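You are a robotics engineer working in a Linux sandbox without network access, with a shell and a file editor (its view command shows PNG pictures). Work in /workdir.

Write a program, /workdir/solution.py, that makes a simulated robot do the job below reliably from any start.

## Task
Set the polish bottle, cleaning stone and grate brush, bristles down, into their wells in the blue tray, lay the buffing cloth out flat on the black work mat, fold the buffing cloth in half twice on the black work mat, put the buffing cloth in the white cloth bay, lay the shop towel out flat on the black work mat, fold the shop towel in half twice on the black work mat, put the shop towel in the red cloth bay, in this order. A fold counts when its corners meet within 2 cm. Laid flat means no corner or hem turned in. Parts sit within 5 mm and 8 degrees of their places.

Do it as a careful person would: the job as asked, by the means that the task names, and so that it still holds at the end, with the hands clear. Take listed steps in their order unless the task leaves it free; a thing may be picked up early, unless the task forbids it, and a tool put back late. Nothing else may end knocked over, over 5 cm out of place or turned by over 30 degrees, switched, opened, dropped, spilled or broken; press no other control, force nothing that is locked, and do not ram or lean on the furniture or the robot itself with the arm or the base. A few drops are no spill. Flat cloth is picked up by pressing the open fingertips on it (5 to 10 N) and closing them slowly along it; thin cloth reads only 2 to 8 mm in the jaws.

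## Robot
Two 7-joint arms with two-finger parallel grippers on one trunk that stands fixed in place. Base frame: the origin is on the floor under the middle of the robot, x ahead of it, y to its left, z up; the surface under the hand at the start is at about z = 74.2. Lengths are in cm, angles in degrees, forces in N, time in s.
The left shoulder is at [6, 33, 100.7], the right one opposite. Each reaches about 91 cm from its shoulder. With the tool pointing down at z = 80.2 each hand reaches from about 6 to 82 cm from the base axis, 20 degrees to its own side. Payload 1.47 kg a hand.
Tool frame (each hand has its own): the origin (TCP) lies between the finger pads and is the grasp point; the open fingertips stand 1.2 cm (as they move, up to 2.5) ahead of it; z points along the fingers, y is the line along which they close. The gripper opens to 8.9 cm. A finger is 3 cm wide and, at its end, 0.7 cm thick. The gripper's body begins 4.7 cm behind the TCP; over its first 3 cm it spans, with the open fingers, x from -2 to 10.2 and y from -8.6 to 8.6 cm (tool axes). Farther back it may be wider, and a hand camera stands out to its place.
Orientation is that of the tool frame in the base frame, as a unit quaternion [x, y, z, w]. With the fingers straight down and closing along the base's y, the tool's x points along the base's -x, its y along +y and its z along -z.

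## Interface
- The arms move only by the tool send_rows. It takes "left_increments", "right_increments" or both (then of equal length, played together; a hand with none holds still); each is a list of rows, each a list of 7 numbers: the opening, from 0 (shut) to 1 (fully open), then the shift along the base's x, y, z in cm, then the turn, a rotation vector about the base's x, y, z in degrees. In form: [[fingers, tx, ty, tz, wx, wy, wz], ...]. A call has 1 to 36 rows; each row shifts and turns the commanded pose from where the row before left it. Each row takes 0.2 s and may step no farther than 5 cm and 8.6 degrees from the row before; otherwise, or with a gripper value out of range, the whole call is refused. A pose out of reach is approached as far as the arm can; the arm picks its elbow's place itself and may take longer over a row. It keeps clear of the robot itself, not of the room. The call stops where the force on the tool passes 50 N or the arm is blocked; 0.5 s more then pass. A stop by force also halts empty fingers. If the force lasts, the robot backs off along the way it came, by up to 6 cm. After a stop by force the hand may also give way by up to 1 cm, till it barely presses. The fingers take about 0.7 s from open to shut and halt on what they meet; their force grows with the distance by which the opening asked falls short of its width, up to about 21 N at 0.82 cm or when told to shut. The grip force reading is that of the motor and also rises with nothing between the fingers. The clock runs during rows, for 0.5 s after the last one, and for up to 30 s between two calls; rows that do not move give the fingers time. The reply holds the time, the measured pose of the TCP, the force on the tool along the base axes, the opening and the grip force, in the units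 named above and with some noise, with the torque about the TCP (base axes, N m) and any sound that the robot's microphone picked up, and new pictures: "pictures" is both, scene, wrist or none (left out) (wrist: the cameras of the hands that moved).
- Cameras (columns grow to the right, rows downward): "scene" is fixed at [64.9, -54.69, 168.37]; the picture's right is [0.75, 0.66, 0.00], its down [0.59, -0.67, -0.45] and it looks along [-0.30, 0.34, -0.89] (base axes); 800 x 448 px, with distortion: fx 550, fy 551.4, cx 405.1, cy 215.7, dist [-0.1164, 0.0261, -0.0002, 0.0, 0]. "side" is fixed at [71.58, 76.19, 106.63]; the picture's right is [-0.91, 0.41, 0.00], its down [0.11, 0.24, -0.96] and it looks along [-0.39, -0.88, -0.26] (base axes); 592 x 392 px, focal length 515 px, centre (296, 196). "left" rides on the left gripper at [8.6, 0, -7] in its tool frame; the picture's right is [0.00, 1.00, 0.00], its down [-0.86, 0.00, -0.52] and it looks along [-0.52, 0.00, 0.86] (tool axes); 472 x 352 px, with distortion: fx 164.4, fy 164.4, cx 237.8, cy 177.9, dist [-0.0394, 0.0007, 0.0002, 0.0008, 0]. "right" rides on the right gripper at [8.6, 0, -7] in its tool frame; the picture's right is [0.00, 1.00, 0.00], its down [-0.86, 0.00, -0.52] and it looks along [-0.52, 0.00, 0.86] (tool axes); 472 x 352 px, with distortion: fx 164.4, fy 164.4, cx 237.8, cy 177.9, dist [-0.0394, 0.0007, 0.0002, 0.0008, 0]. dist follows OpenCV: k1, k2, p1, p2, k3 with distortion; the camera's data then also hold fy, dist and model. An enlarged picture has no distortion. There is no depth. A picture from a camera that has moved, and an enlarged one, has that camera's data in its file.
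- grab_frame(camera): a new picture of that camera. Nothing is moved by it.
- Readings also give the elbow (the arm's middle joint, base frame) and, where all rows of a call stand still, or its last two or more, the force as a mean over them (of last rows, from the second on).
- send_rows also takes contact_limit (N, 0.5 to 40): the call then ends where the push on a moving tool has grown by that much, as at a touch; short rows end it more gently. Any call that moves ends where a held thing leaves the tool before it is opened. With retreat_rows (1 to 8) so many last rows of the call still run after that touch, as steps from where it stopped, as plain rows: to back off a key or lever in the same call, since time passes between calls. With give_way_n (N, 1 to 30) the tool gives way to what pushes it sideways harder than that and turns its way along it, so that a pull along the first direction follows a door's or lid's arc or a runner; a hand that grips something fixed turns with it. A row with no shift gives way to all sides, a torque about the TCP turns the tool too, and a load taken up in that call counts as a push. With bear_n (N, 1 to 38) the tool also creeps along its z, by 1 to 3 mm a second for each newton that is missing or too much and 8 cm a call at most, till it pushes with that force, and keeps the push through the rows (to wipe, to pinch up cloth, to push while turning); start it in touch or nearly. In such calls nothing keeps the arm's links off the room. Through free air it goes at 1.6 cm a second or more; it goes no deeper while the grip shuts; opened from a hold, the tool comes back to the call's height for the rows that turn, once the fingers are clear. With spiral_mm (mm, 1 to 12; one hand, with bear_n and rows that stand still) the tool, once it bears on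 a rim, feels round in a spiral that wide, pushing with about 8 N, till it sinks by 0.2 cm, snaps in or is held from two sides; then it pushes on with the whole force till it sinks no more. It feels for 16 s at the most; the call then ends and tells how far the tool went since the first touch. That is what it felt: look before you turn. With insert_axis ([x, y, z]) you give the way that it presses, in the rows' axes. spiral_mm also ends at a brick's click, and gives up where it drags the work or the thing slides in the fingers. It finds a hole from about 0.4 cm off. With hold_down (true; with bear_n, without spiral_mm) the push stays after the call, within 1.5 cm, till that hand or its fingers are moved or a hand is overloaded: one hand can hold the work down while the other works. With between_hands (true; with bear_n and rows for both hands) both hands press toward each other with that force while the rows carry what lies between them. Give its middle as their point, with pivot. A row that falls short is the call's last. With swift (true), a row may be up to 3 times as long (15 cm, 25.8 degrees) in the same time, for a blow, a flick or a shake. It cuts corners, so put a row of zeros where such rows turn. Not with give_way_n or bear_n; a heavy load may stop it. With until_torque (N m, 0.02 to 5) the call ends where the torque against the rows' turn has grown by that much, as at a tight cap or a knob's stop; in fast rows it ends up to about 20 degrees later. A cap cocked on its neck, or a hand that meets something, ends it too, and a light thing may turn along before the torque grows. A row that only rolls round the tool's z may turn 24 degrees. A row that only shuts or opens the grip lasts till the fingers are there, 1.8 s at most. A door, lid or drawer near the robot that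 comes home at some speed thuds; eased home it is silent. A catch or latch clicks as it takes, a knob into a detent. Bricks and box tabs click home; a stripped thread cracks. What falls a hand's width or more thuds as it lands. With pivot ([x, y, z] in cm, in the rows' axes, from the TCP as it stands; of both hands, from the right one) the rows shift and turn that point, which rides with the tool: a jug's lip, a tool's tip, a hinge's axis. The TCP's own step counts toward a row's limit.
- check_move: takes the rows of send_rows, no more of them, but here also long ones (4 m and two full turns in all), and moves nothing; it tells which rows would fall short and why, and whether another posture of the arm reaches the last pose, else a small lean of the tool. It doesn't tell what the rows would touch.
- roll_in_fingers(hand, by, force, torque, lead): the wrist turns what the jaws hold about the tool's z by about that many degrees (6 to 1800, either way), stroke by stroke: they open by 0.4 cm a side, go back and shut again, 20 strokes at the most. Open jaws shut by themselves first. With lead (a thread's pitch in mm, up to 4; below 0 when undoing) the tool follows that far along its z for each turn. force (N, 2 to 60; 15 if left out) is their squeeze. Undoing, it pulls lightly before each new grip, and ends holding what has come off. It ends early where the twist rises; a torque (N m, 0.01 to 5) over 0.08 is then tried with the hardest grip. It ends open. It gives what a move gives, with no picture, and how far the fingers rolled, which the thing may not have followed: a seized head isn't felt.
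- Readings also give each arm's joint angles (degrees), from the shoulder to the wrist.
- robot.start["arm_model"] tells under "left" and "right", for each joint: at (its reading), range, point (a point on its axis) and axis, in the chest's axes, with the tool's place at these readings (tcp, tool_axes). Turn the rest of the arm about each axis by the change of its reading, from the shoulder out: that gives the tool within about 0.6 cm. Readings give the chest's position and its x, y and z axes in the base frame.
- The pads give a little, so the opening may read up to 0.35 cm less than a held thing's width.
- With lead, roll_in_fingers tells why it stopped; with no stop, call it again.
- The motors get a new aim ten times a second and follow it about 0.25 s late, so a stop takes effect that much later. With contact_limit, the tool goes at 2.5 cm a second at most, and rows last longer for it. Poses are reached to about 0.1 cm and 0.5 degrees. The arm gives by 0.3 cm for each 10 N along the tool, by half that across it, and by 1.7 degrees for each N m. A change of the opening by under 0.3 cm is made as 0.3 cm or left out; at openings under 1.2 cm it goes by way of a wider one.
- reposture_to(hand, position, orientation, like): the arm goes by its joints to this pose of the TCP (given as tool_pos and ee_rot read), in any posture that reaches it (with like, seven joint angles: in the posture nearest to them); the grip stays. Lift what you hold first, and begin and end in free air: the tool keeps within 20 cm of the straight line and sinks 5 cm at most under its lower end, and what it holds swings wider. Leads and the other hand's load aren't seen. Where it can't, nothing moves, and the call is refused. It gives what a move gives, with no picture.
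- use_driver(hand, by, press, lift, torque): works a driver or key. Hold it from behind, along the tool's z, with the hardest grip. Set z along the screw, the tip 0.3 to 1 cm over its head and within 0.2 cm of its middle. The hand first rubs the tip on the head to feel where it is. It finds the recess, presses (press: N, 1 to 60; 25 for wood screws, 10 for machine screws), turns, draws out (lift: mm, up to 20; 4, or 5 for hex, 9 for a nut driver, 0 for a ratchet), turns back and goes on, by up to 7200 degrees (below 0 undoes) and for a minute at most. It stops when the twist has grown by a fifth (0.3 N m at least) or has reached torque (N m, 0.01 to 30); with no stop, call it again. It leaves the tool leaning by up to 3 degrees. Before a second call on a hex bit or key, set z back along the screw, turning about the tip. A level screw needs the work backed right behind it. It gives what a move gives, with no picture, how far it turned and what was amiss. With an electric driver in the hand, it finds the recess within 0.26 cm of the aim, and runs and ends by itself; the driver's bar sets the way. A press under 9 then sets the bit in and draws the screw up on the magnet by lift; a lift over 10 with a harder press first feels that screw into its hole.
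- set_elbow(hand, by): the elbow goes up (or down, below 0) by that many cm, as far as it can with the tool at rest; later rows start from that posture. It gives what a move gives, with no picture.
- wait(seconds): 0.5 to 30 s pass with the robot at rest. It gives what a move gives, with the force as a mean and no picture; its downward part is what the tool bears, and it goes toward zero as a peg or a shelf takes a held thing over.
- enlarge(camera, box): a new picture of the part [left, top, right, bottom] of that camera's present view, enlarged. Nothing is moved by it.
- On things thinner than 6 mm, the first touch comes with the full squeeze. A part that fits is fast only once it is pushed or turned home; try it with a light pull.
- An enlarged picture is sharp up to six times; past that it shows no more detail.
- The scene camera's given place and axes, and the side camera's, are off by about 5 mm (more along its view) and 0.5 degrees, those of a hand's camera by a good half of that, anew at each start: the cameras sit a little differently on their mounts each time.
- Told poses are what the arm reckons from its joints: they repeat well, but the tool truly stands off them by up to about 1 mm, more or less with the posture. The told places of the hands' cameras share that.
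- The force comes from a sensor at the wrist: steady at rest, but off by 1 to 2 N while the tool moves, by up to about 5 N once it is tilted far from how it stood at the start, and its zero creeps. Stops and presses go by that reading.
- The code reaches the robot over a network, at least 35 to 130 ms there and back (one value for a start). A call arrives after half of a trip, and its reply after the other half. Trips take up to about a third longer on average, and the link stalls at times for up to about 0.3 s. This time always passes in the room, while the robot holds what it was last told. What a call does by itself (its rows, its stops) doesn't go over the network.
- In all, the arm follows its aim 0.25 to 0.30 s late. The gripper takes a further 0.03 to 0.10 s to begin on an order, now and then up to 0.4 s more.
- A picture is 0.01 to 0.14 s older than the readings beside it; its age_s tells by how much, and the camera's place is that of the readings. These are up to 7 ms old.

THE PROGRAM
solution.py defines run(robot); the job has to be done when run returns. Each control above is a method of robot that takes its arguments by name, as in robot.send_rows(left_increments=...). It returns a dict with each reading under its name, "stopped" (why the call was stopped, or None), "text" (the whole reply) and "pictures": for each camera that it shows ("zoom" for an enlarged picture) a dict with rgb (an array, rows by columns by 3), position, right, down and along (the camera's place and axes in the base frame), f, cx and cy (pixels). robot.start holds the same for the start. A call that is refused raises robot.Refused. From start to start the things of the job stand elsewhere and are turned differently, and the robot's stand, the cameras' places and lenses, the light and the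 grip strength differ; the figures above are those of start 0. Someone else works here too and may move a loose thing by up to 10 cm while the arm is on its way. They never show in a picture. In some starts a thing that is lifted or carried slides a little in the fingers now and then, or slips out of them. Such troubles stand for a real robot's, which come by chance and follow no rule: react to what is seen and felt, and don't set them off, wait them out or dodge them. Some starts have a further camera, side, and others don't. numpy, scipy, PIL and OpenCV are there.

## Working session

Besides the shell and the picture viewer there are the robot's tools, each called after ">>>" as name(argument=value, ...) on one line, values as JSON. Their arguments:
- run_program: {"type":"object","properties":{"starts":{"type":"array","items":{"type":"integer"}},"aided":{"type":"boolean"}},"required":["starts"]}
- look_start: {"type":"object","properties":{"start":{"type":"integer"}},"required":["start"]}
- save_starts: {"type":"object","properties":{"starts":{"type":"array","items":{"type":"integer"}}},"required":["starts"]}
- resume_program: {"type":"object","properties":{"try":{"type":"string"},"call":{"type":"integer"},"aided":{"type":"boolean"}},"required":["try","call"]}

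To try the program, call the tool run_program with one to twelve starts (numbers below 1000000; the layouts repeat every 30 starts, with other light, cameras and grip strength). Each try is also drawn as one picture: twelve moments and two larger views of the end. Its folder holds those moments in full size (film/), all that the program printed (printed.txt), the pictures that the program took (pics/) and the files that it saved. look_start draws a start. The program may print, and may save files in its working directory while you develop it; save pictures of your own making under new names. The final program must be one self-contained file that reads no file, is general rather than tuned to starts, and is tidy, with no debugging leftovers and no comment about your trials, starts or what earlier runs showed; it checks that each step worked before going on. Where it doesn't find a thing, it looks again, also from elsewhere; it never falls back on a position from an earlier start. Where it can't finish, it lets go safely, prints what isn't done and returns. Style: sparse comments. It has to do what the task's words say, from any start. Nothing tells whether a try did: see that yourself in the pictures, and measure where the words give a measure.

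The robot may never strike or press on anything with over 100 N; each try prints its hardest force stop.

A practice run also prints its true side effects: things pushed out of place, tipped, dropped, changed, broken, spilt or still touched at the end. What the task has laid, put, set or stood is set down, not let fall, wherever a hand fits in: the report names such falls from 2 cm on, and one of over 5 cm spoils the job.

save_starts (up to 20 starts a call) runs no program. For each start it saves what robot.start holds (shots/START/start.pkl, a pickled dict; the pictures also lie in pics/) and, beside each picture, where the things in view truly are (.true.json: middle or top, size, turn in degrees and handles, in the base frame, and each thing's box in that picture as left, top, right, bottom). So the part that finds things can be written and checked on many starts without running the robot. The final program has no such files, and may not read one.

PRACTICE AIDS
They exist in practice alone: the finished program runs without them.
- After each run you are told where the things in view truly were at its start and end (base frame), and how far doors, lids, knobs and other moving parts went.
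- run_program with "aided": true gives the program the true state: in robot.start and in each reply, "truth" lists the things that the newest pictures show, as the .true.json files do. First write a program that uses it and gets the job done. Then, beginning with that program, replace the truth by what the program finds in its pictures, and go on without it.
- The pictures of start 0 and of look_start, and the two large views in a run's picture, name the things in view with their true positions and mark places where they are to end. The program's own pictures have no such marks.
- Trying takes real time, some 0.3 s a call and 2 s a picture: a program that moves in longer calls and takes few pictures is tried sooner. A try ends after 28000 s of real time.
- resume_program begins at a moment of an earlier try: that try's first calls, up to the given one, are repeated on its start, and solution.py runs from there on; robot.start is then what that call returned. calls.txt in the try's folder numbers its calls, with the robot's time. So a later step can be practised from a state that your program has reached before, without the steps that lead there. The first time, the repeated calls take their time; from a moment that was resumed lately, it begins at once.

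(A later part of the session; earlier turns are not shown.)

```bash
cd /workdir; wc -l src/*; cat src/p6_cloth.py
```

```text
   44 src/p0_head.py
  270 src/p1_vision.py
   46 src/p2_things.py
  151 src/p3_body.py
  343 src/p4_parts.py
  123 src/p5_sheets.py
  520 src/p6_cloth.py
   20 src/p9_run.py
 1517 total


# ---------------------------------------------------------------- handling cloth

INSET = 1.7
# Paths of the hands: distance along the way, height, lean.
TRAIL = ((-12, 101.5, 0), (5.6, 84, 10), (9.6, 79.3, 28), (10.2, 77.1, 35))
FLIP = ((20.8, 83.5, 0), (15.9, 86.5, 0), (9.9, 85, 5), (6, 80.5, 12), (2.3, 78.3, 12))
LIFT_OFF = ((1.5, 81.4, 20), (5, 85.9, 5), (9, 88.9, 0), (10, 93.4, 0), (10, 104, 0))
SLIDE_IN = ((4, 99, 30), (11.5, 95, 30), (10.5, 91, 30), (4, 86.5, 30), (-.5, 82.5, 30), (-6.7, 77.8, 30))
# A packet's layers, from the top: how far their corners follow a stroke, and how high they stand.
FOLLOW, RISE = np.array([[.75], [.5], [.25], [0]]), vec(1.4, 1.1, .3, 0)
TUNE = {'from': 6.3, 'bear': 10, 'bite': 2.7, 'way': ((1.5, 4.5, 0), (1.8, 1.3, 0)), 'at': 3.9, 'brush': .2}


class Grip:
    """A pinch at a cloth's edge: the inner finger rests on the cloth, the outer one sweeps the edge toward it."""

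    def __init__(self, edge, out, yaw, layers=1, bite=BITE - .1, lean=0):
        self.edge, self.out, self.yaw, self.layers, self.bite, self.lean = edge, out, yaw, layers, bite, lean
        self.widths = np.linspace(bite + 1.3, .7, 10)

    def pose(self, width, lean, inward, height, finger):
        """The station that has the tip of the inner (1) or outer (-1) finger so far inward of the edge, and so high."""
        _, across, along = tool_axes(self.yaw, -self.out * lean).T
        tip = vec(self.edge - self.out * inward, MAT + height)
        place = tip - along * finger_reach(width) + finger * across * np.sign(across[:2] @ self.out) * width / 2
        return dict(to=place, yaw=self.yaw, lean=-self.out * lean, width=width)

    def station(self, width, above=0):
        """The hand leans just enough for the outer finger to reach the mat beside the cloth."""
        drop, steepest = (.11, 2.5) if self.layers == 1 else (.19, 6)
        return self.pose(width, min(np.degrees(drop / (width + .7)), steepest), self.bite, drop - .1 + above, 1)

    def under(self, inward, width, above=0):
        return self.pose(width, self.lean, inward, .05 + .7 * np.sin(np.radians(self.lean)) + above, -1)

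    def sweep(self):
        stations = [self.station(width) for width in self.widths]
        return [dict(rows=3)] + [dict(by=(b['to'] - a['to']) * (1, 1, 0), lean=b['lean'], width=b['width']) for a, b in zip(stations, stations[1:])]


class Folder(Bench):
    def __init__(self, robot):
        super().__init__(robot)
        self.cloth = self.last_seen = self.flat = None

    def work_spot(self):
        """Where the middle of a spread cloth is best: on the mat, in easy reach, and away from the bottle."""
        x, y = self.mat.place[:2]
        spot = vec(np.clip(47, x - np.interp(x, (51, 55), (1, 2.3)), x + 1.6), y + 2.2)
        return spot - (.6, 0) if spare_reach('left', vec(spot - (0, CLOTH / 2), MAT)) < 3 else spot

    def see(self, views, around):
        low = np.maximum(around - 26, self.mat.place[:2] - (23, 50))
        high = np.minimum(around + 26, self.mat.place[:2] + (40, 59))
        return find_sheet(self.cloth, views, Grid(low, high, .15), MAT + .1)

    def look_over(self, around, height):
        x, y = np.clip(around[0], 40, 56), around[1]
        if y > self.mat.place[1] + 12:
            self.make_way('left')
            goals = {'left': (vec(x, y, height + 8), 270)}
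        elif y < self.mat.place[1] - 20:
            goals = {'right': (vec(max(around[0], 34), y + 6, height), -270)}
        else:
            y = max(y, self.mat.place[1] - 8)
            goals = {'left': (vec(x, y + 12, height), 270), 'right': (vec(x, y - 12, height), -90)}
        self.fly(goals, 92 if len(goals) == 1 else 90)
        return [self.look(hand) for hand in goals]

    def inspect(self):
        """The cloth's whole outline, sought first where it was last known to be."""
        mat = self.mat.place[:2]
        for around in (self.last_seen, mat + (0, 34), mat, mat + (14, 36), mat + (0, 18), mat - (0, 15)):
            views = []
            for height in (94, 97, 100):
                views = views + self.look_over(around, height)
                sheet = self.see(views, around)
                if not sheet:
                    break
                around = self.last_seen = sheet.centre
                if sheet.is_whole:
                    return sheet
        raise Trouble(f'the {self.cloth.name} is not to be found')

    def close_ups(self, corners):
        """For each hand, an enlarged picture from straight above of a corner, given with its ways out."""
        spots, goals = {h: corner - 2 * ways.sum(0) for h, (corner, ways) in corners.items()}, {}
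        for h, spot in spots.items():
            yaw = 270 if h == 'left' else -90 if spot[1] > self.tray.place[1] + 9 else -270
            goals[h] = vec(np.clip(spot[0], 32, 62), spot[1] + 8.6 * toward(yaw)[1], 92), yaw
        self.fly(goals, 90)
        views = {}
        for h, spot in spots.items():
            pixel = np.clip(self.look(h).project(vec(spot, MAT + 1))[0], (62, 46), (410, 306))
            box = [int(v) for v in vec(pixel - (62, 46), pixel + (62, 46))]
            views[h] = View(self.call_camera('enlarge', h, box=box), self.mounts[h])
            HOOK(self, 'close', h, *corners[h])
        return views

    def lower_corner(self, sheet, k):
        """Where a near corner of the bottom layer is: as on the flat cloth, unless that has been moved."""
        return self.flat.corners[k] if norm(self.flat.corners[k] - sheet.corners[k]) < 3 else sheet.corners[k]

    def aim(self, sheet, grips_on, play=1.5):
        """Hovers over the grips that grips_on names for an outline, and returns them as seen from there."""
        grips = grips_on(sheet)
        if len(grips) > 1 and norm(grips['left'].edge - grips['right'].edge) < 18:
            raise Trouble('there is no room for both hands on the cloth')
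        self.fly({h: (vec(g.station(4)['to'][:2], 86), g.yaw) for h, g in grips.items()}, 86)
        closer = self.see(sheet.views + [self.look(h) for h in grips], sheet.centre)
        if not closer or max(norm(grips[h].edge - g.edge) for h, g in grips_on(closer).items()) > play:
            raise Trouble('the cloth is not where it was')
        return grips_on(closer)

    def pinch(self, grips, force=6):
        self.move({h: [g.station(g.widths[0], above) for above in (4, .8)] for h, g in grips.items()})
        self.move({h: [dict(g.station(g.widths[0], .25), rows=2), dict(rows=1)] for h, g in grips.items()})
        self.move({h: g.sweep() for h, g in grips.items()}, bear_n=force, may_empty=True)
        self.move({h: [dict(by=-(.04 + .03 * force) * self.axes(h)[:, 2], rows=2)] for h in grips}, may_empty=True)
        self.shut(list(grips))

    def shut(self, hands):
        """Shuts the jaws hard: on soft cloth they may halt early, and then need a new run at it."""
        loose = hands
        for again in range(4):
            if again:
                self.move({h: [dict(width=self.opening(h) + .4)] for h in loose}, may_empty=True)
            self.move({h: [dict(width=0)] for h in loose}, may_empty=True)
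            loose = [h for h in loose if self.now[h + '_gripper_force'] < 11]
            if not loose:
                break

    def check_pinch(self, hands):
        if any(self.opening(h) < .08 or self.width[h] > 0 for h in hands):
            raise Trouble('the cloth is not in the fingers')

    def corner_grip(self, sheet, side, end, yaw):
        """The grip on that side of the outline, at its first (0) or second (1) corner."""
        out = sheet.outs[side]
        place = sheet.corners[(side + end) % 4] + leftward(out) * INSET * (1 - 2 * end)
        return Grip(sheet.edge(place, out), out, yaw + wrap(bearing(out) + 90 - yaw, 180))

    def far_grips(self, sheet):
        return {'right': self.corner_grip(sheet, 1, 0, -90), 'left': self.corner_grip(sheet, 1, 1, 270)}

    def tighten(self, most):
        """Draws the hem between the hands straight, and returns half their distance."""
        along = unit(self.place('left') - self.place('right'))
        self.move({h: [dict(by=SIDE[h] * along * most / 2, rows=int(most / .25))] for h in HANDS}, contact_limit=2)
        pull = (self.force('right') - self.force('left')) @ along / 2
        self.move({h: [dict(by=-SIDE[h] * along * np.clip((pull - .5) * .04, 0, .3), rows=2)] for h in HANDS})
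        self.check_pinch(HANDS)
        return norm(self.place('left') - self.place('right')) / 2

    def carry_hem(self, half, stations, **options):
        """Moves the hem between the hands through stations of its middle, its outward bearing, and a lean along that."""
        paths = {h: [] for h in HANDS}
        for middle, angle, lean in stations:
            for h, yaw in zip(HANDS, (270, -90)):
                place = middle + vec(leftward(toward(angle)), 0) * SIDE[h] * half
                paths[h].append(dict(to=place, yaw=yaw + angle, lean=toward(angle) * lean + reaching_lean(h, place) * (place[2] > 85)))
        self.move(paths, **options)
        self.check_pinch(HANDS)

    def press(self, strokes, shift=None, layers=1, lean=(0, 0), **options):
        """Shut fingers come down on the cloth along their stations, press on it, and draw it along."""
        paths = {}
        for h, (way, yaw) in strokes.items():
            axes = tool_axes(yaw, lean)
            tip = axes[:, 2] * finger_reach(0) - UP * (np.abs(axes[2, :2]) @ (1.5, .7))
            paths[h] = [dict(to=vec(xy, MAT - .1 + .1 * layers + up) - tip, yaw=yaw, lean=lean, width=0, rows=2) for xy, up in way]
        self.move({h: [dict(path[0], z=80)] + path for h, path in paths.items()}, may_empty=True)
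        self.move({h: [dict(rows=2)] + ([dict(by=vec(shift[h], 0), rows=int(2 * norm(shift[h])) + 1)] if shift else []) for h in strokes},
                  bear_n=3, may_empty=True, **options)

    def press_drag(self, strokes, *how):
        self.press(strokes, *how)
        self.move({h: [dict(by=.6 * UP, rows=2), dict(z=80)] for h in strokes}, may_empty=True)

    def slip_off(self, hands):
        self.move({h: [dict(width=1.8, rows=2), dict(by=-3 * self.axes(h)[:, 2], rows=2), dict(z=82, lean=(0, 0))] for h in hands}, may_empty=True)

    def shortfall(self, sheet):
        return -spare_reach('right', self.far_grips(sheet)['right'].station(4)['to'])

    def fetch(self, sheet):
        """Draws the far hem toward the right hand's reach with a left fingertip on a corner; it must not cross the mat's edge."""
        self.make_way('left')
        need, (x, y) = self.shortfall(sheet) + 1.5, self.mat.place[:2]
        left_lags = bearing(sheet.outs[1]) < -12 and sheet.tips[NEAR_LEFT][0] > max(34, x - 15)
        k, side = (NEAR_LEFT, 2) if left_lags else (NEAR_RIGHT, 0)
        spot = sheet.tips[k] - vec(1.1, 1.7) @ sheet.ways_out(k)
        nearest = max(29, x - (20 if spot[1] > y + 18.3 else 16))
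        shift = vec(max(nearest - spot[0], sheet.sides[side] - CLOTH - min(need / .6, 10)), min(y + 19 - sheet.rim[:, 1].min(), 0))
        if shift[0] > -3:
            spot = sheet.corners[FAR_RIGHT] - 2.2 * (sheet.outs[0] + sheet.outs[1])
            aside = np.clip(sheet.corners[FAR_RIGHT][1] - y - 17.5, 0, need / .75)
            shift = -vec(np.clip((need - aside * .75) / .6, 0, max(sheet.sides[0] - 21, 1)), aside)
        self.fly({'left': (vec(spot, 86), 270)}, 86)
        self.press_drag({'left': ([(spot, 0)], 270)}, {'left': shift})
        self.last_seen = sheet.centre + shift / 2

    def spread(self, sheet):
        """Lifts the cloth by its far corners till it hangs free, and lays it out trailing."""
        self.pinch(self.aim(sheet, self.far_grips))
        self.check_pinch(HANDS)
        self.move({h: [dict(by=vec(-sheet.outs[1], 3))] for h in HANDS}, step=2)
        half = self.tighten(3)
        spot = self.last_seen = self.work_spot() - (0, self.cloth.drift - .5 * (self.room_on_mat(sheet.centre) < 3))
        middle, angle = (self.place('left') + self.place('right')) / 2, bearing(self.place('left') - self.place('right')) - 90
        self.carry_hem(half, [(vec(max(middle[0] - 10, 36), middle[1] - 2, 104), angle, 0), (vec(max(spot[0] - 17, 27.5), spot[1], 104), 0, 0)], step=3)
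        self.carry_hem(half, [(vec(spot + (x, 0), z), 0, lean) for x, z, lean in TRAIL], step=2)
        self.slip_off(HANDS)

    def unroll(self, sheet, turned_in):
        """Brushes far corners outward, just above the cloth, to open what lies turned over there."""
        paths, low = {}, MAT + finger_reach(0) + TUNE['brush']
        for k, missing in turned_in.items():
            h, way = 'right' if k == FAR_RIGHT else 'left', unit(missing)
            middle = sheet.corners[k] - leftward(way) * (vec(1.2, 1.8) @ sheet.ways_out(k) @ leftward(way))
            start, end = middle - way * (norm(missing) + 2.2), middle + way * (norm(missing) - .3)
            end = end - way * max(1.6 - self.room_on_mat(end), 0)
            yaw = wrist_yaw(h, middle, bearing(way) + 90, 180, 90 + 180 * SIDE[h])
            paths[h] = [dict(to=vec(start, low + .8), yaw=yaw, lean=(0, 0), width=0), dict(z=low, rows=3), dict(rows=1),
                        dict(to=vec(end, low), rows=10), dict(by=UP, rows=2), dict(z=82)]
        self.fly({h: (path[0]['to'] + 5 * UP, path[0]['yaw']) for h, path in paths.items()}, 86)
        self.move(paths, may_empty=True)

    def iron(self, sheet):
        """Presses out the arch that the pinch leaves along the far hem, and takes up the slack at the near corners."""
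        out = sheet.outs[1]
        for marks in ((.065, .66), (.34, .935)):
            edges = [sheet.edge(sheet.corners[FAR_RIGHT] + leftward(out) * mark * sheet.sides[1], out) for mark in marks]
            self.press_drag({h: ([(edge - out * inward, up) for inward, up in ((.7, 1.6), (1.2, .7), (1.5, .15))], yaw + bearing(out))
                             for h, yaw, edge in zip(('right', 'left'), (-90, 270), edges)})
        spots = {h: sheet.corners[k] - 2 * (sheet.outs[k] + sheet.outs[k - 1]) for h, k in (('right', NEAR_RIGHT), ('left', NEAR_LEFT))}
        self.press_drag({h: ([(spots[h], .15)], self.yaw(h)) for h in HANDS}, {h: -1.6 * out + .4 * SIDE[h] * leftward(out) for h in HANDS})

    def crimp(self, sheet):
        """Leaves a slight ridge by the near right corner, so that this layer will later rise in the pinch with the one above."""
        grip = self.corner_grip(sheet, 0, 0, 0)
        over, wide, narrow = (grip.pose(width, 0, BITE, height, 1) for width, height in ((2.8, .8), (2.8, .1), (1.2, .1)))
        self.fly({'right': (wide['to'] + 5 * UP, grip.yaw)}, 86)
        if self.cloth.bite < BITE:
            self.pinch({'right': Grip(grip.edge, grip.out, grip.yaw, 1, 1.7)})
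        else:
            self.go('right', over, dict(wide, rows=3))
< truncated lines 260-291 >
...in corners.items()}
        if max(map(norm, misses.values())) < 1.9:
            return False
        spots = {h: sheet.corners[k] - vec(9.5, 3.5) @ sheet.ways_out(k) for h, k in corners.items()}
        self.fly({h: (vec(spot, 84), 90 + 180 * SIDE[h]) for h, spot in spots.items()}, 86)
        self.press_drag({h: ([(spot, 1), (spot, .3)], 90 + 180 * SIDE[h]) for h, spot in spots.items()},
                        {h: -.8 * miss + (0, .2) for h, miss in misses.items()}, 2)
        return True

    def second_fold(self, sheet, bite):
        """Right end onto left end. The hands lean apart, to have room so close together."""
        start, goal = (self.lower_corner(sheet, k) for k in (NEAR_RIGHT, NEAR_LEFT))
        out, far = sheet.outs[0], leftward(sheet.outs[0])
        bites, leans = {'left': BITE, 'right': bite}, {'left': -14, 'right': 12}
        self.pinch(self.aim(sheet, lambda s: {'right': Grip(s.edge(start + far * INSET, out), out, bearing(far), 2, bite)}), TUNE['bear'])
        HOOK(self, 'right')
        inset = (self.place('right')[:2] - start) @ far
        if not (.17 if self.cloth.bite < BITE else .25) < self.opening('right') < .7:
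            raise Trouble('the two layers are not both in the fingers')
        self.go('right', dict(by=vec(-far * .65, 0), z=77.3, lean=far * 15, rows=3))
        place = sheet.corners[FAR_RIGHT] - far * 1.8
        self.pinch(self.aim(sheet, lambda s: {'left': Grip(s.edge(place, out), out, bearing(far) + 180, 2, BITE)}, 4), TUNE['bear'])
        HOOK(self, 'left')
        self.check_pinch(HANDS)
        apart = (self.place('left') - self.place('right'))[:2] @ far + .5
        share = np.clip((spare_reach('left', self.place('left')) - 2) / 5, 0, 1)
        back = {h: [dict(to=self.place(h) + .5 * UP, lean=self.lean(h))] for h in HANDS}
        self.move({'left': [dict(by=vec(-out * 1.8 + far * .6 * share, 3), lean=far * leans['left'] * share)],
                   'right': [dict(by=vec(-out * 1.8 + far * .1 * share, 3), lean=far * (15 - 3 * share))]}, step=2)
        if self.shows(self.place('right')[:2] + Grid((-3, 1), (4, 4), .25).xy.reshape(-1, 2) @ (far, out)) > 10:
            self.move(back, step=2, may_empty=True)
            raise Trouble('a layer has stayed on the mat')
        paths, ahead = {}, sheet.outs[2]
        across = -leftward(ahead)
        for h in HANDS:
            line, short = goal + across * (inset + .4 - (BITE - bite) / 2 + apart * (h == 'left')), BITE - bites[h]
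            paths[h] = [dict(to=vec(line - ahead * (s + short * (s - CLOTH / 2) / 18), z), yaw=bearing(across) + 180 * (h == 'left'),
                             lean=across * leans[h] - ahead * lean) for s, z, lean in FLIP]
        self.last_seen = sheet.centre + ahead * CLOTH / 4
        self.move(paths, step=2)
        self.check_pinch(HANDS)
        self.smooth_off(ahead, {'left': (BITE + .5, 1.2), 'right': (bite + .5, .45)})
        self.move({h: [dict(by=vec(-far * leans[h] / 3, 4), lean=(0, 0))] for h in HANDS})
        self.park('left')
        if self.cloth.bite == BITE:
            low = MAT + finger_reach(0) + .8
            self.go('right', *[dict(to=vec(goal + across * INSET - ahead * s, low + up), width=0, rows=rows)
                               for s, up, rows in ((6, 4, 1), (6, .2, 3), (5, 0, 2), (1.5, 0, 6), (.8, .8, 2), (.8, 4, 1))], may_empty=True)

    def shows(self, spots):
        """On how many of these spots of the mat the right hand's camera sees the cloth."""
        view = View(self.call_camera('grab_frame', 'right'), self.mounts['right'])
        uv, seen = view.project(layers((spots, MAT + .1)))
        share = colour(self.cloth.tint, view.sample(uv[None]))[0] * seen
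        SEEN(self, 'behind', share.sum(), seen.sum())
        return share.sum()

    def crease_grip(self, sheet):
        """The scoop at the middle of the packet's first crease, and its lean: less steep and more from the right where reach is short."""
        out = sheet.outs[1]
        edge = sheet.edge(sheet.corners[NEAR_LEFT] - leftward(out) * TUNE['from'] + out * CLOTH / 2, out)
        for lean, skew in ((35, 0), (33, 3), (31, 6), (30, 9), (29, 12), (27, 14), (25, 16)):
            way = toward(bearing(out) - skew)
            if spare_reach('right', vec(edge + way * (.6 + WRIST * np.sin(np.radians(lean))), MAT)) > .3:
                break
        return Grip(edge, way, bearing(way) - 90, lean=lean)

    def scoop(self, grip):
        """One finger slides under the crease, the other comes down on it, and the jaws shut."""
        way = np.array(TUNE['way'], float)
        for again in range(3):
            stages = [stage for a, b in zip(way, way[1:]) for stage in np.linspace(a, b, int(norm(b - a) / .35) + 2)[1:]]
            self.go('right', dict(grip.under(*way[0]), rows=6), dict(rows=1), *[grip.under(*stage) for stage in stages], dict(rows=1), may_empty=True)
            HOOK(self, 'drawn')
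            self.go('right', dict(grip.under(way[-1][0], .4, way[-1][2]), width=0), may_empty=True)
            if self.now['right_gripper_force'] < 11:
                self.shut(['right'])
            HOOK(self, 'closed')
            if self.opening('right') < .7:
                break
            way[-1] -= (.3, .15, 0)
        self.check_pinch(['right'])

    def lift_packet(self, sheet):
        """Takes the packet by its first crease while the left hand holds it still, and lifts it till it hangs free."""
        grip, out = self.aim(sheet, lambda s: {'right': self.crease_grip(s)})['right'], sheet.outs[1]
        self.go('right', grip.under(-1, 4.5, 5), grip.under(-.8, 4.5, .6), dict(grip.under(-.6, 4.5), rows=3))
        pin, yaw = sheet.edge(grip.edge, -out) + out * TUNE['at'], bearing(out) + 180
        self.fly({'left': (vec(pin - out * 5, 86), yaw)}, 88)
        self.press({'left': ([(pin, 1.2), (pin, .3)], yaw)}, None, 4, out * 12, hold_down=True)
        self.go('left', dict(rows=3), bear_n=12, hold_down=True, may_empty=True)
        self.scoop(grip)
        self.go('left', dict(by=.6 * UP, rows=2), dict(by=vec(-out, 1.2)), dict(by=vec(-out * 2, 1.5)),
                dict(by=vec(leftward(out) * 10 - out * 4, 8), lean=(0, 0)), may_empty=True)
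        HOOK(self, 'scooped')
        self.park('left')
        here = self.place('right')[:2]
        self.go('right', *[dict(to=vec(here - out * back, z), lean=-out * lean) for back, z, lean in LIFT_OFF], step=2)
        self.go('right', dict(yaw=min(self.yaw('right'), -130)))
        self.raise_elbow('right')

    def put_away(self, sheet):
        """Draws the packet in over the bay's outer wall, so that it lies down in one piece."""
        self.refit_tray()
        self.lift_packet(sheet)
        side, yaw = np.sign(self.cloth.bay[0]), bearing(self.tray.axes[:, 0]) - 270
        outward, bay = self.tray.axes[:2, 0] * side, self.in_tray(self.cloth.bay + (0, TUNE['from'] - 6.3))[:2]
        self.go('right', dict(to=vec(max(bay[0], 40), bay[1], 104), yaw=yaw), step=3)
        self.raise_elbow('right', 8)
        HOOK(self, 'over')
        self.last_seen = bay
        tilt = side * toward(np.clip(bearing(bay - SHOULDER['right']), -4, 4))
        self.go('right', *[dict(to=vec(bay + outward * s, z), lean=tilt * lean) for s, z, lean in SLIDE_IN], step=1.5)
        self.check_pinch(['right'])
        self.go('right', dict(by=vec(-outward * .4, .3), width=2.4, rows=2), dict(by=vec(-outward, 2), rows=3), dict(by=3 * UP), dict(z=92, lean=(0, 0)), may_empty=True)

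    def square_up(self, bottom, ways, room, enough):
        """Strokes the packet's upper layers onto its bottom corner, and returns how far apart the four corners then lie."""
        strokes, lead = Grid((-3, -3), (5.1, 4.1), .2).xy.reshape(-1, 2), vec(0, 1)
        for attempt in range(4):
            view = self.close_ups({'right': (bottom, ways)})['right']
            ends = sorted((ways @ (end - bottom) for end in raised_corners(self.cloth, view, bottom, ways)), key=lambda end: end[1])
            if not ends:
                return np.inf
            top = ends[0]
            lead = np.clip(ends[1] - top, (-1, 0), (.7, 3)) if len(ends) > 1 else lead
            corners = np.array([top, top + lead, (top + lead) / 2, (0, 0)])
            shift = min(strokes, key=lambda s: widest_gap(np.c_[corners + FOLLOW * s, RISE]) + .04 * norm(s))
            gap = widest_gap(np.c_[corners, RISE])
            SEEN(self, 'corners', np.array(ends), bottom, ways, gap, shift)
            spot = bottom + (top - np.where(shift < -.4, 5.5, 2.6)) @ ways
            if gap < enough or gap > 5.5 or norm(shift) < .4 or attempt == 3 or min(room(spot), room(spot + shift @ ways)) < 2:
                return widest_gap(corners)
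            yaw = wrist_yaw('right', spot, bearing(ways[0]), 180, -270)
            self.fly({'right': (vec(max(spot[0], 30), spot[1], 90), yaw)}, 90)
            self.press_drag({'right': ([(spot, 1.2), (spot, .3)], yaw)}, {'right': (shift + .15 * unit(shift)) @ ways}, 4, (-15 * (spot[0] < 32), 0))
            self.go('right', dict(to=vec(max(spot[0], 32), spot[1], 90), lean=(0, 0)))
            STEP(self, 'square', None)

    def room_on_mat(self, points):
        return room_within(points, self.mat, 2 * MAT_RIM[0])

    def room_in_bay(self, points):
        return room_within(points, Pose(self.in_tray(self.cloth.bay), self.tray.axes), BAY_SIZE)

    def settle(self, sheet):
        """Strokes the packet's top along its open edge: the layers fan out at the hems as it is carried."""
        ways = self.tray.axes[:2, :2].T * [[np.sign(self.cloth.bay[0])], [-1]]
        corner = sheet.corners[(sheet.corners @ ways.sum(0)).argmax()]
        self.close_ups({'right': (corner, ways)})
        spot, yaw = corner - vec(5, 3.2) @ ways, bearing(self.tray.axes[:, 0]) - 270
        self.fly({'right': (vec(max(spot[0], 30), spot[1], 90), yaw)}, 90)
        self.press_drag({'right': ([(spot, 1.2), (spot, .3)], yaw)}, {'right': self.cloth.fan * ways[0]}, 4, (-15 * (spot[0] < 32), 0))
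        self.go('right', dict(to=vec(max(spot[0], 32), spot[1], 90), lean=(0, 0)))
        self.close_ups({'right': (corner, ways)})

    def lay_down(self):
        """Lowers whatever cloth the hands hold onto the mat and lets it go."""
        holding = [h for h in HANDS if self.width[h] < .1 and self.opening(h) > .08]
        if holding and min(self.place(h)[2] for h in holding) > 81:
            shift = self.work_spot() - np.mean([self.place(h)[:2] for h in holding], 0)
            if norm(shift) > 20:
                self.move({h: [dict(z=104, lean=(0, 0)), dict(by=vec(shift - (6, 0), 0))] for h in holding}, step=3)
                shift = vec(12, 0)
            self.move({h: [dict(by=vec(shift * .8, 0), z=78.5)] for h in holding}, step=2)
            self.last_seen = self.work_spot()
        elif holding:
            self.move({h: [dict(z=min(self.place(h)[2], 77.8))] for h in holding}, step=2, may_empty=True)

    def withdraw(self):
        """Opens the hands a little and takes them up and apart, the left one first."""
        def rise(hand):
            here = self.place(hand)
            inward = unit(SHOULDER[hand] - here[:2]) * np.clip(4 - spare_reach(hand, here), 0, 4)
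            self.go(hand, dict(width=max(self.width[hand], 1.8), rows=2), dict(by=-2 * self.axes(hand)[:, 2] + vec(inward, 0), rows=2),
                    dict(z=max(here[2], 84)), may_empty=True)
        for step in (self.lay_down, lambda: rise('left'), lambda: self.park('left'), lambda: rise('right')):
            try:
                step()
            except Trouble as trouble:
                print(f'While letting go: {trouble}')

    def lay_flat_or_fold(self, sheet, tries):
        on_mat = self.room_on_mat(sheet.rim) > -.5 and self.shortfall(sheet) < 0
        off_bottle = sheet.corners[NEAR_RIGHT][1] - self.in_tray(BOTTLE.well)[1] - (BITE - self.cloth.bite) / 2
        square = abs(bearing(-sheet.outs[3])) < 3.5 and norm(sheet.centre - self.work_spot()) < 2.2 and off_bottle > 8.9
        in_place = on_mat and (square or tries['spread'] > 1 and off_bottle > 8.6)
        turned_in = sheet.turned_in(1.1 if tries['iron'] else 2.5)
        if in_place and tries['iron'] and sheet.is_flat() and (tries['unroll'] or not turned_in):
            STEP(self, 'flat', sheet)
            tries['true up'] = tries['fold'] = 0
            self.first_fold(sheet)
        elif on_mat and turned_in and tries['spread'] and tries['unroll'] < 2 and sheet.measures(CLOTH - 1, CLOTH, 4):
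            tries['unroll'] += 1
            self.unroll(sheet, turned_in)
        elif in_place and sheet.measures(CLOTH, CLOTH, 3.2) and tries['iron'] < 2:
            tries['iron'] += 1
            self.iron(sheet)
        elif self.shortfall(sheet) > -.7:
            self.fetch(sheet)
        else:
            tries['spread'] += 1
            tries['iron'], tries['unroll'], self.flat = 0, 0, None
            self.spread(sheet)

    def pack(self, cloth):
        """Takes the cloth into its bay, each step chosen by the outline that the last one left; tells whether it lies well there."""
        self.cloth, self.flat, tries = cloth, None, Counter()
        self.last_seen = self.mat.place[:2] + cloth.bay * (1.4, 0) + (3, 36)
        while tries['step'] < 24 and tries['trouble'] < 6:
            tries['step'] += 1
            try:
                sheet = self.inspect()
                if self.room_in_bay(sheet.centre) > 0:
                    STEP(self, 'square' if tries['settle'] else 'bay', sheet)
                    if tries['settle'] or self.room_in_bay(sheet.rim) < -1.5 or not cloth.fan:
                        return self.room_in_bay(sheet.rim) > -.8 and sheet.measures(CLOTH / 2, CLOTH / 2, 2.5)
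                    tries['settle'] += 1
                    self.settle(sheet)
                elif self.flat and sheet.area < 300:
                    STEP(self, 'fold2', sheet)
                    self.park('left')
                    if cloth.bite == BITE:
                        self.square_up(self.lower_corner(sheet, NEAR_LEFT), sheet.ways_out(NEAR_LEFT), self.room_on_mat, 1.85)
                    else:
                        self.close_ups({'right': (self.lower_corner(sheet, NEAR_LEFT), sheet.ways_out(NEAR_LEFT))})
                    self.put_away(sheet)
                elif self.flat and sheet.measures(CLOTH / 2 + .3, CLOTH + .2, 3):
                    STEP(self, 'fold1', sheet)
                    tries['true up'] += 1
                    if tries['fold'] or tries['true up'] > 2 or not self.true_up(sheet):
                        tries['fold'] += 1
                        self.second_fold(sheet, min(cloth.bite + .6 * (tries['fold'] - 1), BITE))
                else:
                    self.lay_flat_or_fold(sheet, tries)
            except Trouble as trouble:
                print(f'{cloth.name}: {trouble}')
                tries['trouble'] += 1
                self.withdraw()
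        raise Trouble(f'the {cloth.name} is not folded in its bay')
```

```bash
cd /workdir; cat src/p0_head.py src/p3_body.py src/p9_run.py
```

```text
"""Packs the grill care kit: three parts into their wells, two cloths folded twice into their bays."""
from collections import Counter

import cv2
import numpy as np
from scipy.spatial.transform import Rotation

HANDS = ('left', 'right')
TABLE, MAT, STRIP, WELL_FLOOR, TRAY_TOP = 74.0, 74.2, 76.35, 74.4, 77.0
UP = np.array([0., 0., 1.])


class Trouble(Exception):
    """A step could not be done."""


def vec(*v):
    return np.hstack(v).astype(float)


def norm(v):
    return float(np.linalg.norm(v))


def unit(v):
    return np.asarray(v, float) / max(norm(v), 1e-9)


def bearing(v):
    return float(np.degrees(np.arctan2(v[1], v[0])))


def toward(angle):
    return vec(np.cos(np.radians(angle)), np.sin(np.radians(angle)))


def turn(*rotvec):
    return Rotation.from_rotvec(vec(*rotvec), degrees=True).as_matrix()


def wrap(angle, period=360):
    return (angle + period / 2) % period - period / 2


# ---------------------------------------------------------------- the arms

SHOULDER = {'left': vec(6, 33), 'right': vec(6, -33)}
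SIDE = {'left': 1, 'right': -1}
FULL_WIDTH, WRIST = 8.9, 26.7
FINGERS_DOWN = np.diag([-1., 1., -1.])


def tool_axes(yaw, lean=(0, 0)):
    """Yaw 0 has the camera toward the robot; lean is the level vector, in degrees, along which the fingers point."""
    return turn(lean[1], -lean[0], 0) @ turn(0, 0, yaw) @ FINGERS_DOWN


def finger_reach(width):
    """How far the fingertips stand ahead of the TCP."""
    return np.sqrt(5.4 ** 2 - (max(width - 1.9, 0) / 2) ** 2) - 2.88


def spare_reach(hand, place):
    """How much farther the upright tool could go from its shoulder."""
    return np.sqrt(72.3 ** 2 - max(place[2] - 77, 0) ** 2) - norm(place[:2] - SHOULDER[hand])


def reaching_lean(hand, place):
    return unit(place[:2] - SHOULDER[hand]) * np.clip((1 - spare_reach(hand, place)) / .38, 0, 35)


def wrist_yaw(hand, place, yaw, period=360, near=None):
    """The yaw, among those that differ by the period, that the wrist reaches best."""
    middle = bearing(place[:2] - SHOULDER[hand]) + SIDE[hand] * 172
    options = [yaw + k * period for k in range(-12, 13)]
    allowed = [a for a in options if abs(a - middle) < 168] or [min(options, key=lambda a: abs(a - middle))]
    return min(allowed, key=lambda a: abs(a - (middle if near is None else near)))


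class Body:
    def __init__(self, robot):
        self.robot, self.now = robot, robot.start
        self.width = {h: self.opening(h) if self.opening(h) > 5 else 0 for h in HANDS}
        self.mounts = {h: Mount() for h in HANDS}

    def place(self, hand):
        return vec(self.now[hand + '_tool_pos'])

    def axes(self, hand):
        return Rotation.from_quat(self.now[hand + '_ee_rot']).as_matrix()

    def opening(self, hand):
        return self.now[hand + '_opening']

    def force(self, hand):
        return vec(self.now[hand + '_ft_force'])

    def lean(self, hand):
        z = self.axes(hand)[:, 2]
        return unit(z[:2]) * np.degrees(np.arctan2(norm(z[:2]), -z[2]))

    def yaw(self, hand):
        lean = self.lean(hand)
        yaw = bearing(-turn(-lean[1], lean[0], 0) @ self.axes(hand)[:, 0])
        wound = bearing(self.place(hand)[:2] - SHOULDER[hand]) + SIDE[hand] * (171 + self.now[hand + '_joint angles'][6])
        return wound + wrap(yaw - wound)

    def call(self, control, **arguments):
        try:
            self.now = getattr(self.robot, control)(**arguments)
        except self.robot.Refused as refusal:
            raise Trouble(f'{control} was refused: {refusal}')
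        return self.now

    def call_camera(self, control, hand, **arguments):
        return next(iter(getattr(self.robot, control)(camera=hand, **arguments)['pictures'].values()))

    def look(self, hand):
        return View(self.call_camera('grab_frame', hand), self.mounts[hand], self.opening(hand))

    def plan(self, paths, step, spin):
        """Rows for each hand's stations, which may give: to, by, z, yaw, lean, width and the least number of rows."""
        at = {h: dict(to=self.place(h), yaw=self.yaw(h), lean=self.lean(h), width=self.width[h]) for h in paths}
        rows = {h: [] for h in paths}
        for index in range(max(map(len, paths.values()))):
            goal, count = {}, 1
            for h, path in paths.items():
                station = path[index] if index < len(path) else {}
                g = goal[h] = {key: station.get(key, value) for key, value in at[h].items()}
                g['to'], g['lean'] = vec(g['to']) + station.get('by', 0), vec(g['lean'])
                g['to'][2] = station.get('z', g['to'][2])
                swing = abs(g['yaw'] - at[h]['yaw']) + norm(g['lean'] - at[h]['lean'])
                count = max(count, station.get('rows', 1), int(np.ceil(max(norm(g['to'] - at[h]['to']) / step, swing / spin) - .02)))
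            for h, g in goal.items():
                poses = [{key: value + (g[key] - value) * k / count for key, value in at[h].items()} for k in range(count + 1)]
                for a, b in zip(poses, poses[1:]):
                    twist = Rotation.from_matrix(tool_axes(b['yaw'], b['lean']) @ tool_axes(a['yaw'], a['lean']).T)
                    rows[h].append(vec(np.clip(b['width'] / FULL_WIDTH, 0, 1), b['to'] - a['to'], twist.as_rotvec(degrees=True)).tolist())
            at = goal
        return rows, at

    def move(self, paths, step=4.5, spin=8.2, may_empty=False, **options):
        """Moves the hands together; tells whether a touch ended it, and raises Trouble for any other early end."""
        rows, goal = self.plan(paths, step, spin)
        for first in range(0, max(map(len, rows.values())), 36):
            self.call('send_rows', **{h + '_increments': r[first:first + 36] for h, r in rows.items()}, **options)
            self.width.update({h: r[first:first + 36][-1][0] * FULL_WIDTH for h, r in rows.items()})
            stop = self.now['stopped']
            if stop and 'as much as was asked' in stop:
                return True
            if stop and may_empty and 'left the tool' in stop:
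                return False
            if stop:
                raise Trouble(stop)
        free = slice(2) if 'bear_n' in options else slice(3)
        if any(norm((self.place(h) - g['to'])[free]) > 1.2 for h, g in goal.items()):
            raise Trouble('a hand fell short of its place')
        return False

    def go(self, hand, *stations, **options):
        return self.move({hand: stations}, **options)

    def raise_elbow(self, hand, play=35):
        """Brings the arm back into the upright plane through its hand: clear of the walls and of its joints' ends."""
        share = 1
        for _ in range(6):
            joints = vec(self.now[hand + '_joint angles'])
            if abs(joints[2]) < play and abs(joints[4]) < min(play, 15):
                return
            upright = vec(bearing(self.place(hand)[:2] - SHOULDER[hand]), joints[1] * np.cos(np.radians(joints[2])), 0, joints[3], 0, joints[5:])
            try:
                self.call('reposture_to', hand=hand, position=self.place(hand).tolist(), orientation=self.now[hand + '_ee_rot'],
                          like=(joints + share * (upright - joints)).tolist())
                if share == 1:
                    return
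                share = 1
            except Trouble:
                share /= 2

    def fly(self, goals, height=92):
        """Takes empty hands, over everything on the table, to their goals: a place and a yaw each."""
        paths = {}
        for h, (place, yaw) in goals.items():
            here, there = self.place(h), vec(place[:2], max(place[2], height))
            rise = vec(here[:2], max(here[2], height))
            paths[h] = [dict(to=rise, lean=reaching_lean(h, rise)), dict(to=there, yaw=yaw, lean=reaching_lean(h, there))]
            if place[2] < height:
                paths[h].append(dict(to=place, lean=reaching_lean(h, place)))
        if all(self.place(h)[2] > height - .5 for h in goals):
            paths = {h: path[1:] for h, path in paths.items()}
        self.move(paths)
        for h in goals:
            self.raise_elbow(h)




# ---------------------------------------------------------------- the job

def run(robot):
    folder, to_do = Folder(robot), list(PARTS + CLOTHS)
    try:
        views = folder.survey()
        for part in PARTS:
            folder.stow(part, views)
            to_do.remove(part)
        folder.park('right')
        folder.calibrate_left()
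        for cloth in CLOTHS:
            if not folder.pack(cloth):
                print(f'Not done: the {cloth.name} is at its bay, but does not lie in it as a neat packet.')
            to_do.remove(cloth)
    except Trouble as trouble:
        print(f'Stopped: {trouble}. Not done: {", ".join(thing.name for thing in to_do)}.')
    folder.back_off()
```

```bash
cd /workdir; cat src/p5_sheets.py
```

```text
# ---------------------------------------------------------------- cloths as seen

CLOTH = 27.8
NEAR_RIGHT, FAR_RIGHT, FAR_LEFT, NEAR_LEFT = range(4)
BITE = 3.4


class Cloth:
    """How each fabric handles.

    bite: the breadth of edge that buckles up cleanly when two layers are pinched
    drift: how far it wanders to the left as it is laid out
    face: whether the packet goes into its bay as it lay (1) or turned over (-1)
    fan: how far the packet's top has to be stroked toward the hems once it is there
    """

    def __init__(self, name, tint, bay, bite, drift, face, fan):
        self.name, self.tint, self.bay, self.bite, self.drift, self.face, self.fan = name, tint, bay, bite, drift, face, fan


CLOTHS = (Cloth('buffing cloth', 'yellow', WHITE_BAY, BITE, 1, -1, -1.3), Cloth('shop towel', 'green', RED_BAY, 2.7, .1, 1, 1.3))


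def leftward(v):
    return vec(-v[1], v[0])


class Sheet:
    """A cloth's outline from above. Side k runs counter-clockwise from corner k to the next."""

    def __init__(self, rim, views, is_whole):
        self.rim, self.views, self.is_whole = rim, views, is_whole
        self.area = cv2.contourArea(np.float32(rim))
        box = cv2.boxPoints(cv2.minAreaRect(np.float32(rim)))
        self.centre = vec(box.mean(0))
        tips = sorted(box, key=lambda p: (bearing(p - self.centre) + 180) % 360)
        for k in list(range(4)) * 3:
            tips[k] = rim[(rim @ leftward(tips[k - 1] - tips[(k + 1) % 4])).argmax()]
        self.tips = np.roll(tips, -np.argmin(np.sum(tips, 1)), 0)
        self.outs = np.array([-leftward(unit(self.tips[(k + 1) % 4] - self.tips[k])) for k in range(4)])
        self.corners = np.array([self.full_corner(k) for k in range(4)])
        self.sides = np.linalg.norm(np.roll(self.corners, -1, 0) - self.corners, axis=1)
        self.gaps = np.array([np.linalg.norm(rim - corner, axis=1).min() for corner in self.corners])

    def full_corner(self, k):
        """Where the corner would be if none of it were turned in."""
        near, outs = self.rim[np.linalg.norm(self.rim - self.tips[k], axis=1) < 5], self.outs[[k - 1, k]]
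        return np.linalg.lstsq(outs, (near @ outs.T).max(0), rcond=.05)[0]

    def edge(self, place, out):
        """The outermost point of the cloth in front of a finger at this place."""
        ahead = self.rim[np.abs((self.rim - place) @ leftward(out)) < 1.2]
        return place + out * ((ahead - place) @ out).max() if len(ahead) else place

    def ways_out(self, k):
        """The outward directions at corner k: across the near or far hem, and across the right or left one."""
        return self.outs[[(3, 0), (1, 0), (1, 2), (3, 2)][k], ]

    def measures(self, depth, width, play):
        """Whether it is a rectangle so deep, away from the robot, and so wide."""
        return np.abs(self.sides - (depth, width, depth, width)).max() < play and self.gaps.max() < play + .3

    def turned_in(self, slack):
        """The far corners that fall short by more than this slack or are blunt, with how far each should come out."""
        found = {}
        for k, side in ((FAR_RIGHT, 0), (FAR_LEFT, 2)):
            missing = np.clip(vec(CLOTH + .4 - self.sides[side], CLOTH - self.sides[1]), 0, (4, self.gaps[k] * 1.5))
            if missing[0] > slack or self.gaps[k] > .85:
                found[k] = (missing + .7 * max(self.gaps[k] - .5, 0)) @ self.ways_out(k)
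        return found

    def is_flat(self):
        return self.measures(CLOTH + .5, CLOTH + .5, 1.25) and self.gaps.max() < 1.05 and self.area > 712


def find_sheet(cloth, views, grid, z):
    shown, weights = np.zeros(grid.shape), np.zeros(grid.shape)
    for view in views:
        rgb, seen = view.plan(grid, z)
        weight = seen / (((grid.xy - view.place[:2]) ** 2).sum(-1) + (view.place[2] - z) ** 2) ** 3
        shown, weights = shown + weight * colour(cloth.tint, rgb), weights + weight
    mask = cv2.morphologyEx(np.uint8(shown > .6 * weights), cv2.MORPH_CLOSE, np.ones((5, 5)))
    contours = cv2.findContours(mask, cv2.RETR_EXTERNAL, cv2.CHAIN_APPROX_NONE)[0]
    rim = max(contours, key=cv2.contourArea, default=None)
    if rim is None or cv2.contourArea(rim) * grid.cell ** 2 < 20:
        return None
    columns, rows = rim[:, 0].T
    is_whole = cv2.erode(np.uint8(weights > 0), np.ones((5, 5)))[rows, columns].all()
    return Sheet(grid.xy[rows, columns], views, is_whole)


def raised_corners(cloth, view, corner, ways):
    """Where the bright lines of up to two upturned edges, which run along ways[0], end; the clearer one comes first."""
    steps = Grid((-7, -6), (3.5, 3.5), .04)
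    rgb = view.sample(view.project(np.dstack([corner + steps.xy @ ways, np.full(steps.shape, MAT + 1.3)]))[0])
    glow = cv2.GaussianBlur(np.log(rgb[..., 1]), (0, 0), sigmaX=.7, sigmaY=2)
    ridge = (glow - np.maximum(np.roll(glow, 4, 1), np.roll(glow, -4, 1))) * (np.roll(colour(cloth.tint, rgb), 5, 1) > .2)
    merit = np.clip(ridge, 0, .09) - .027
    ends = []
    for _ in range(2):
        total = merit.copy()
        for row in range(1, len(total)):
            last = total[row - 1]
            total[row] += np.maximum(last, np.maximum(np.roll(last, 1), np.roll(last, -1)) - .012)
        row, column = np.unravel_index(total.argmax(), total.shape)
        if total.max() < 1:
            break
        ends.append(corner + steps.xy[row, column] @ ways)
        for row in range(row, -1, -1):
            column += total[row, max(column - 1, 0):column + 2].argmax() - (column > 0)
            merit[row, max(column - 5, 0):column + 6] = -.027
    return ends


def widest_gap(points):
    return np.linalg.norm(points[:, None] - points, axis=-1).max()


def room_within(points, pose, size):
    """How far these points keep inside a rectangle."""
    return (size / 2 - np.abs((points - pose.place[:2]) @ pose.axes[:2, :2])).min()
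```

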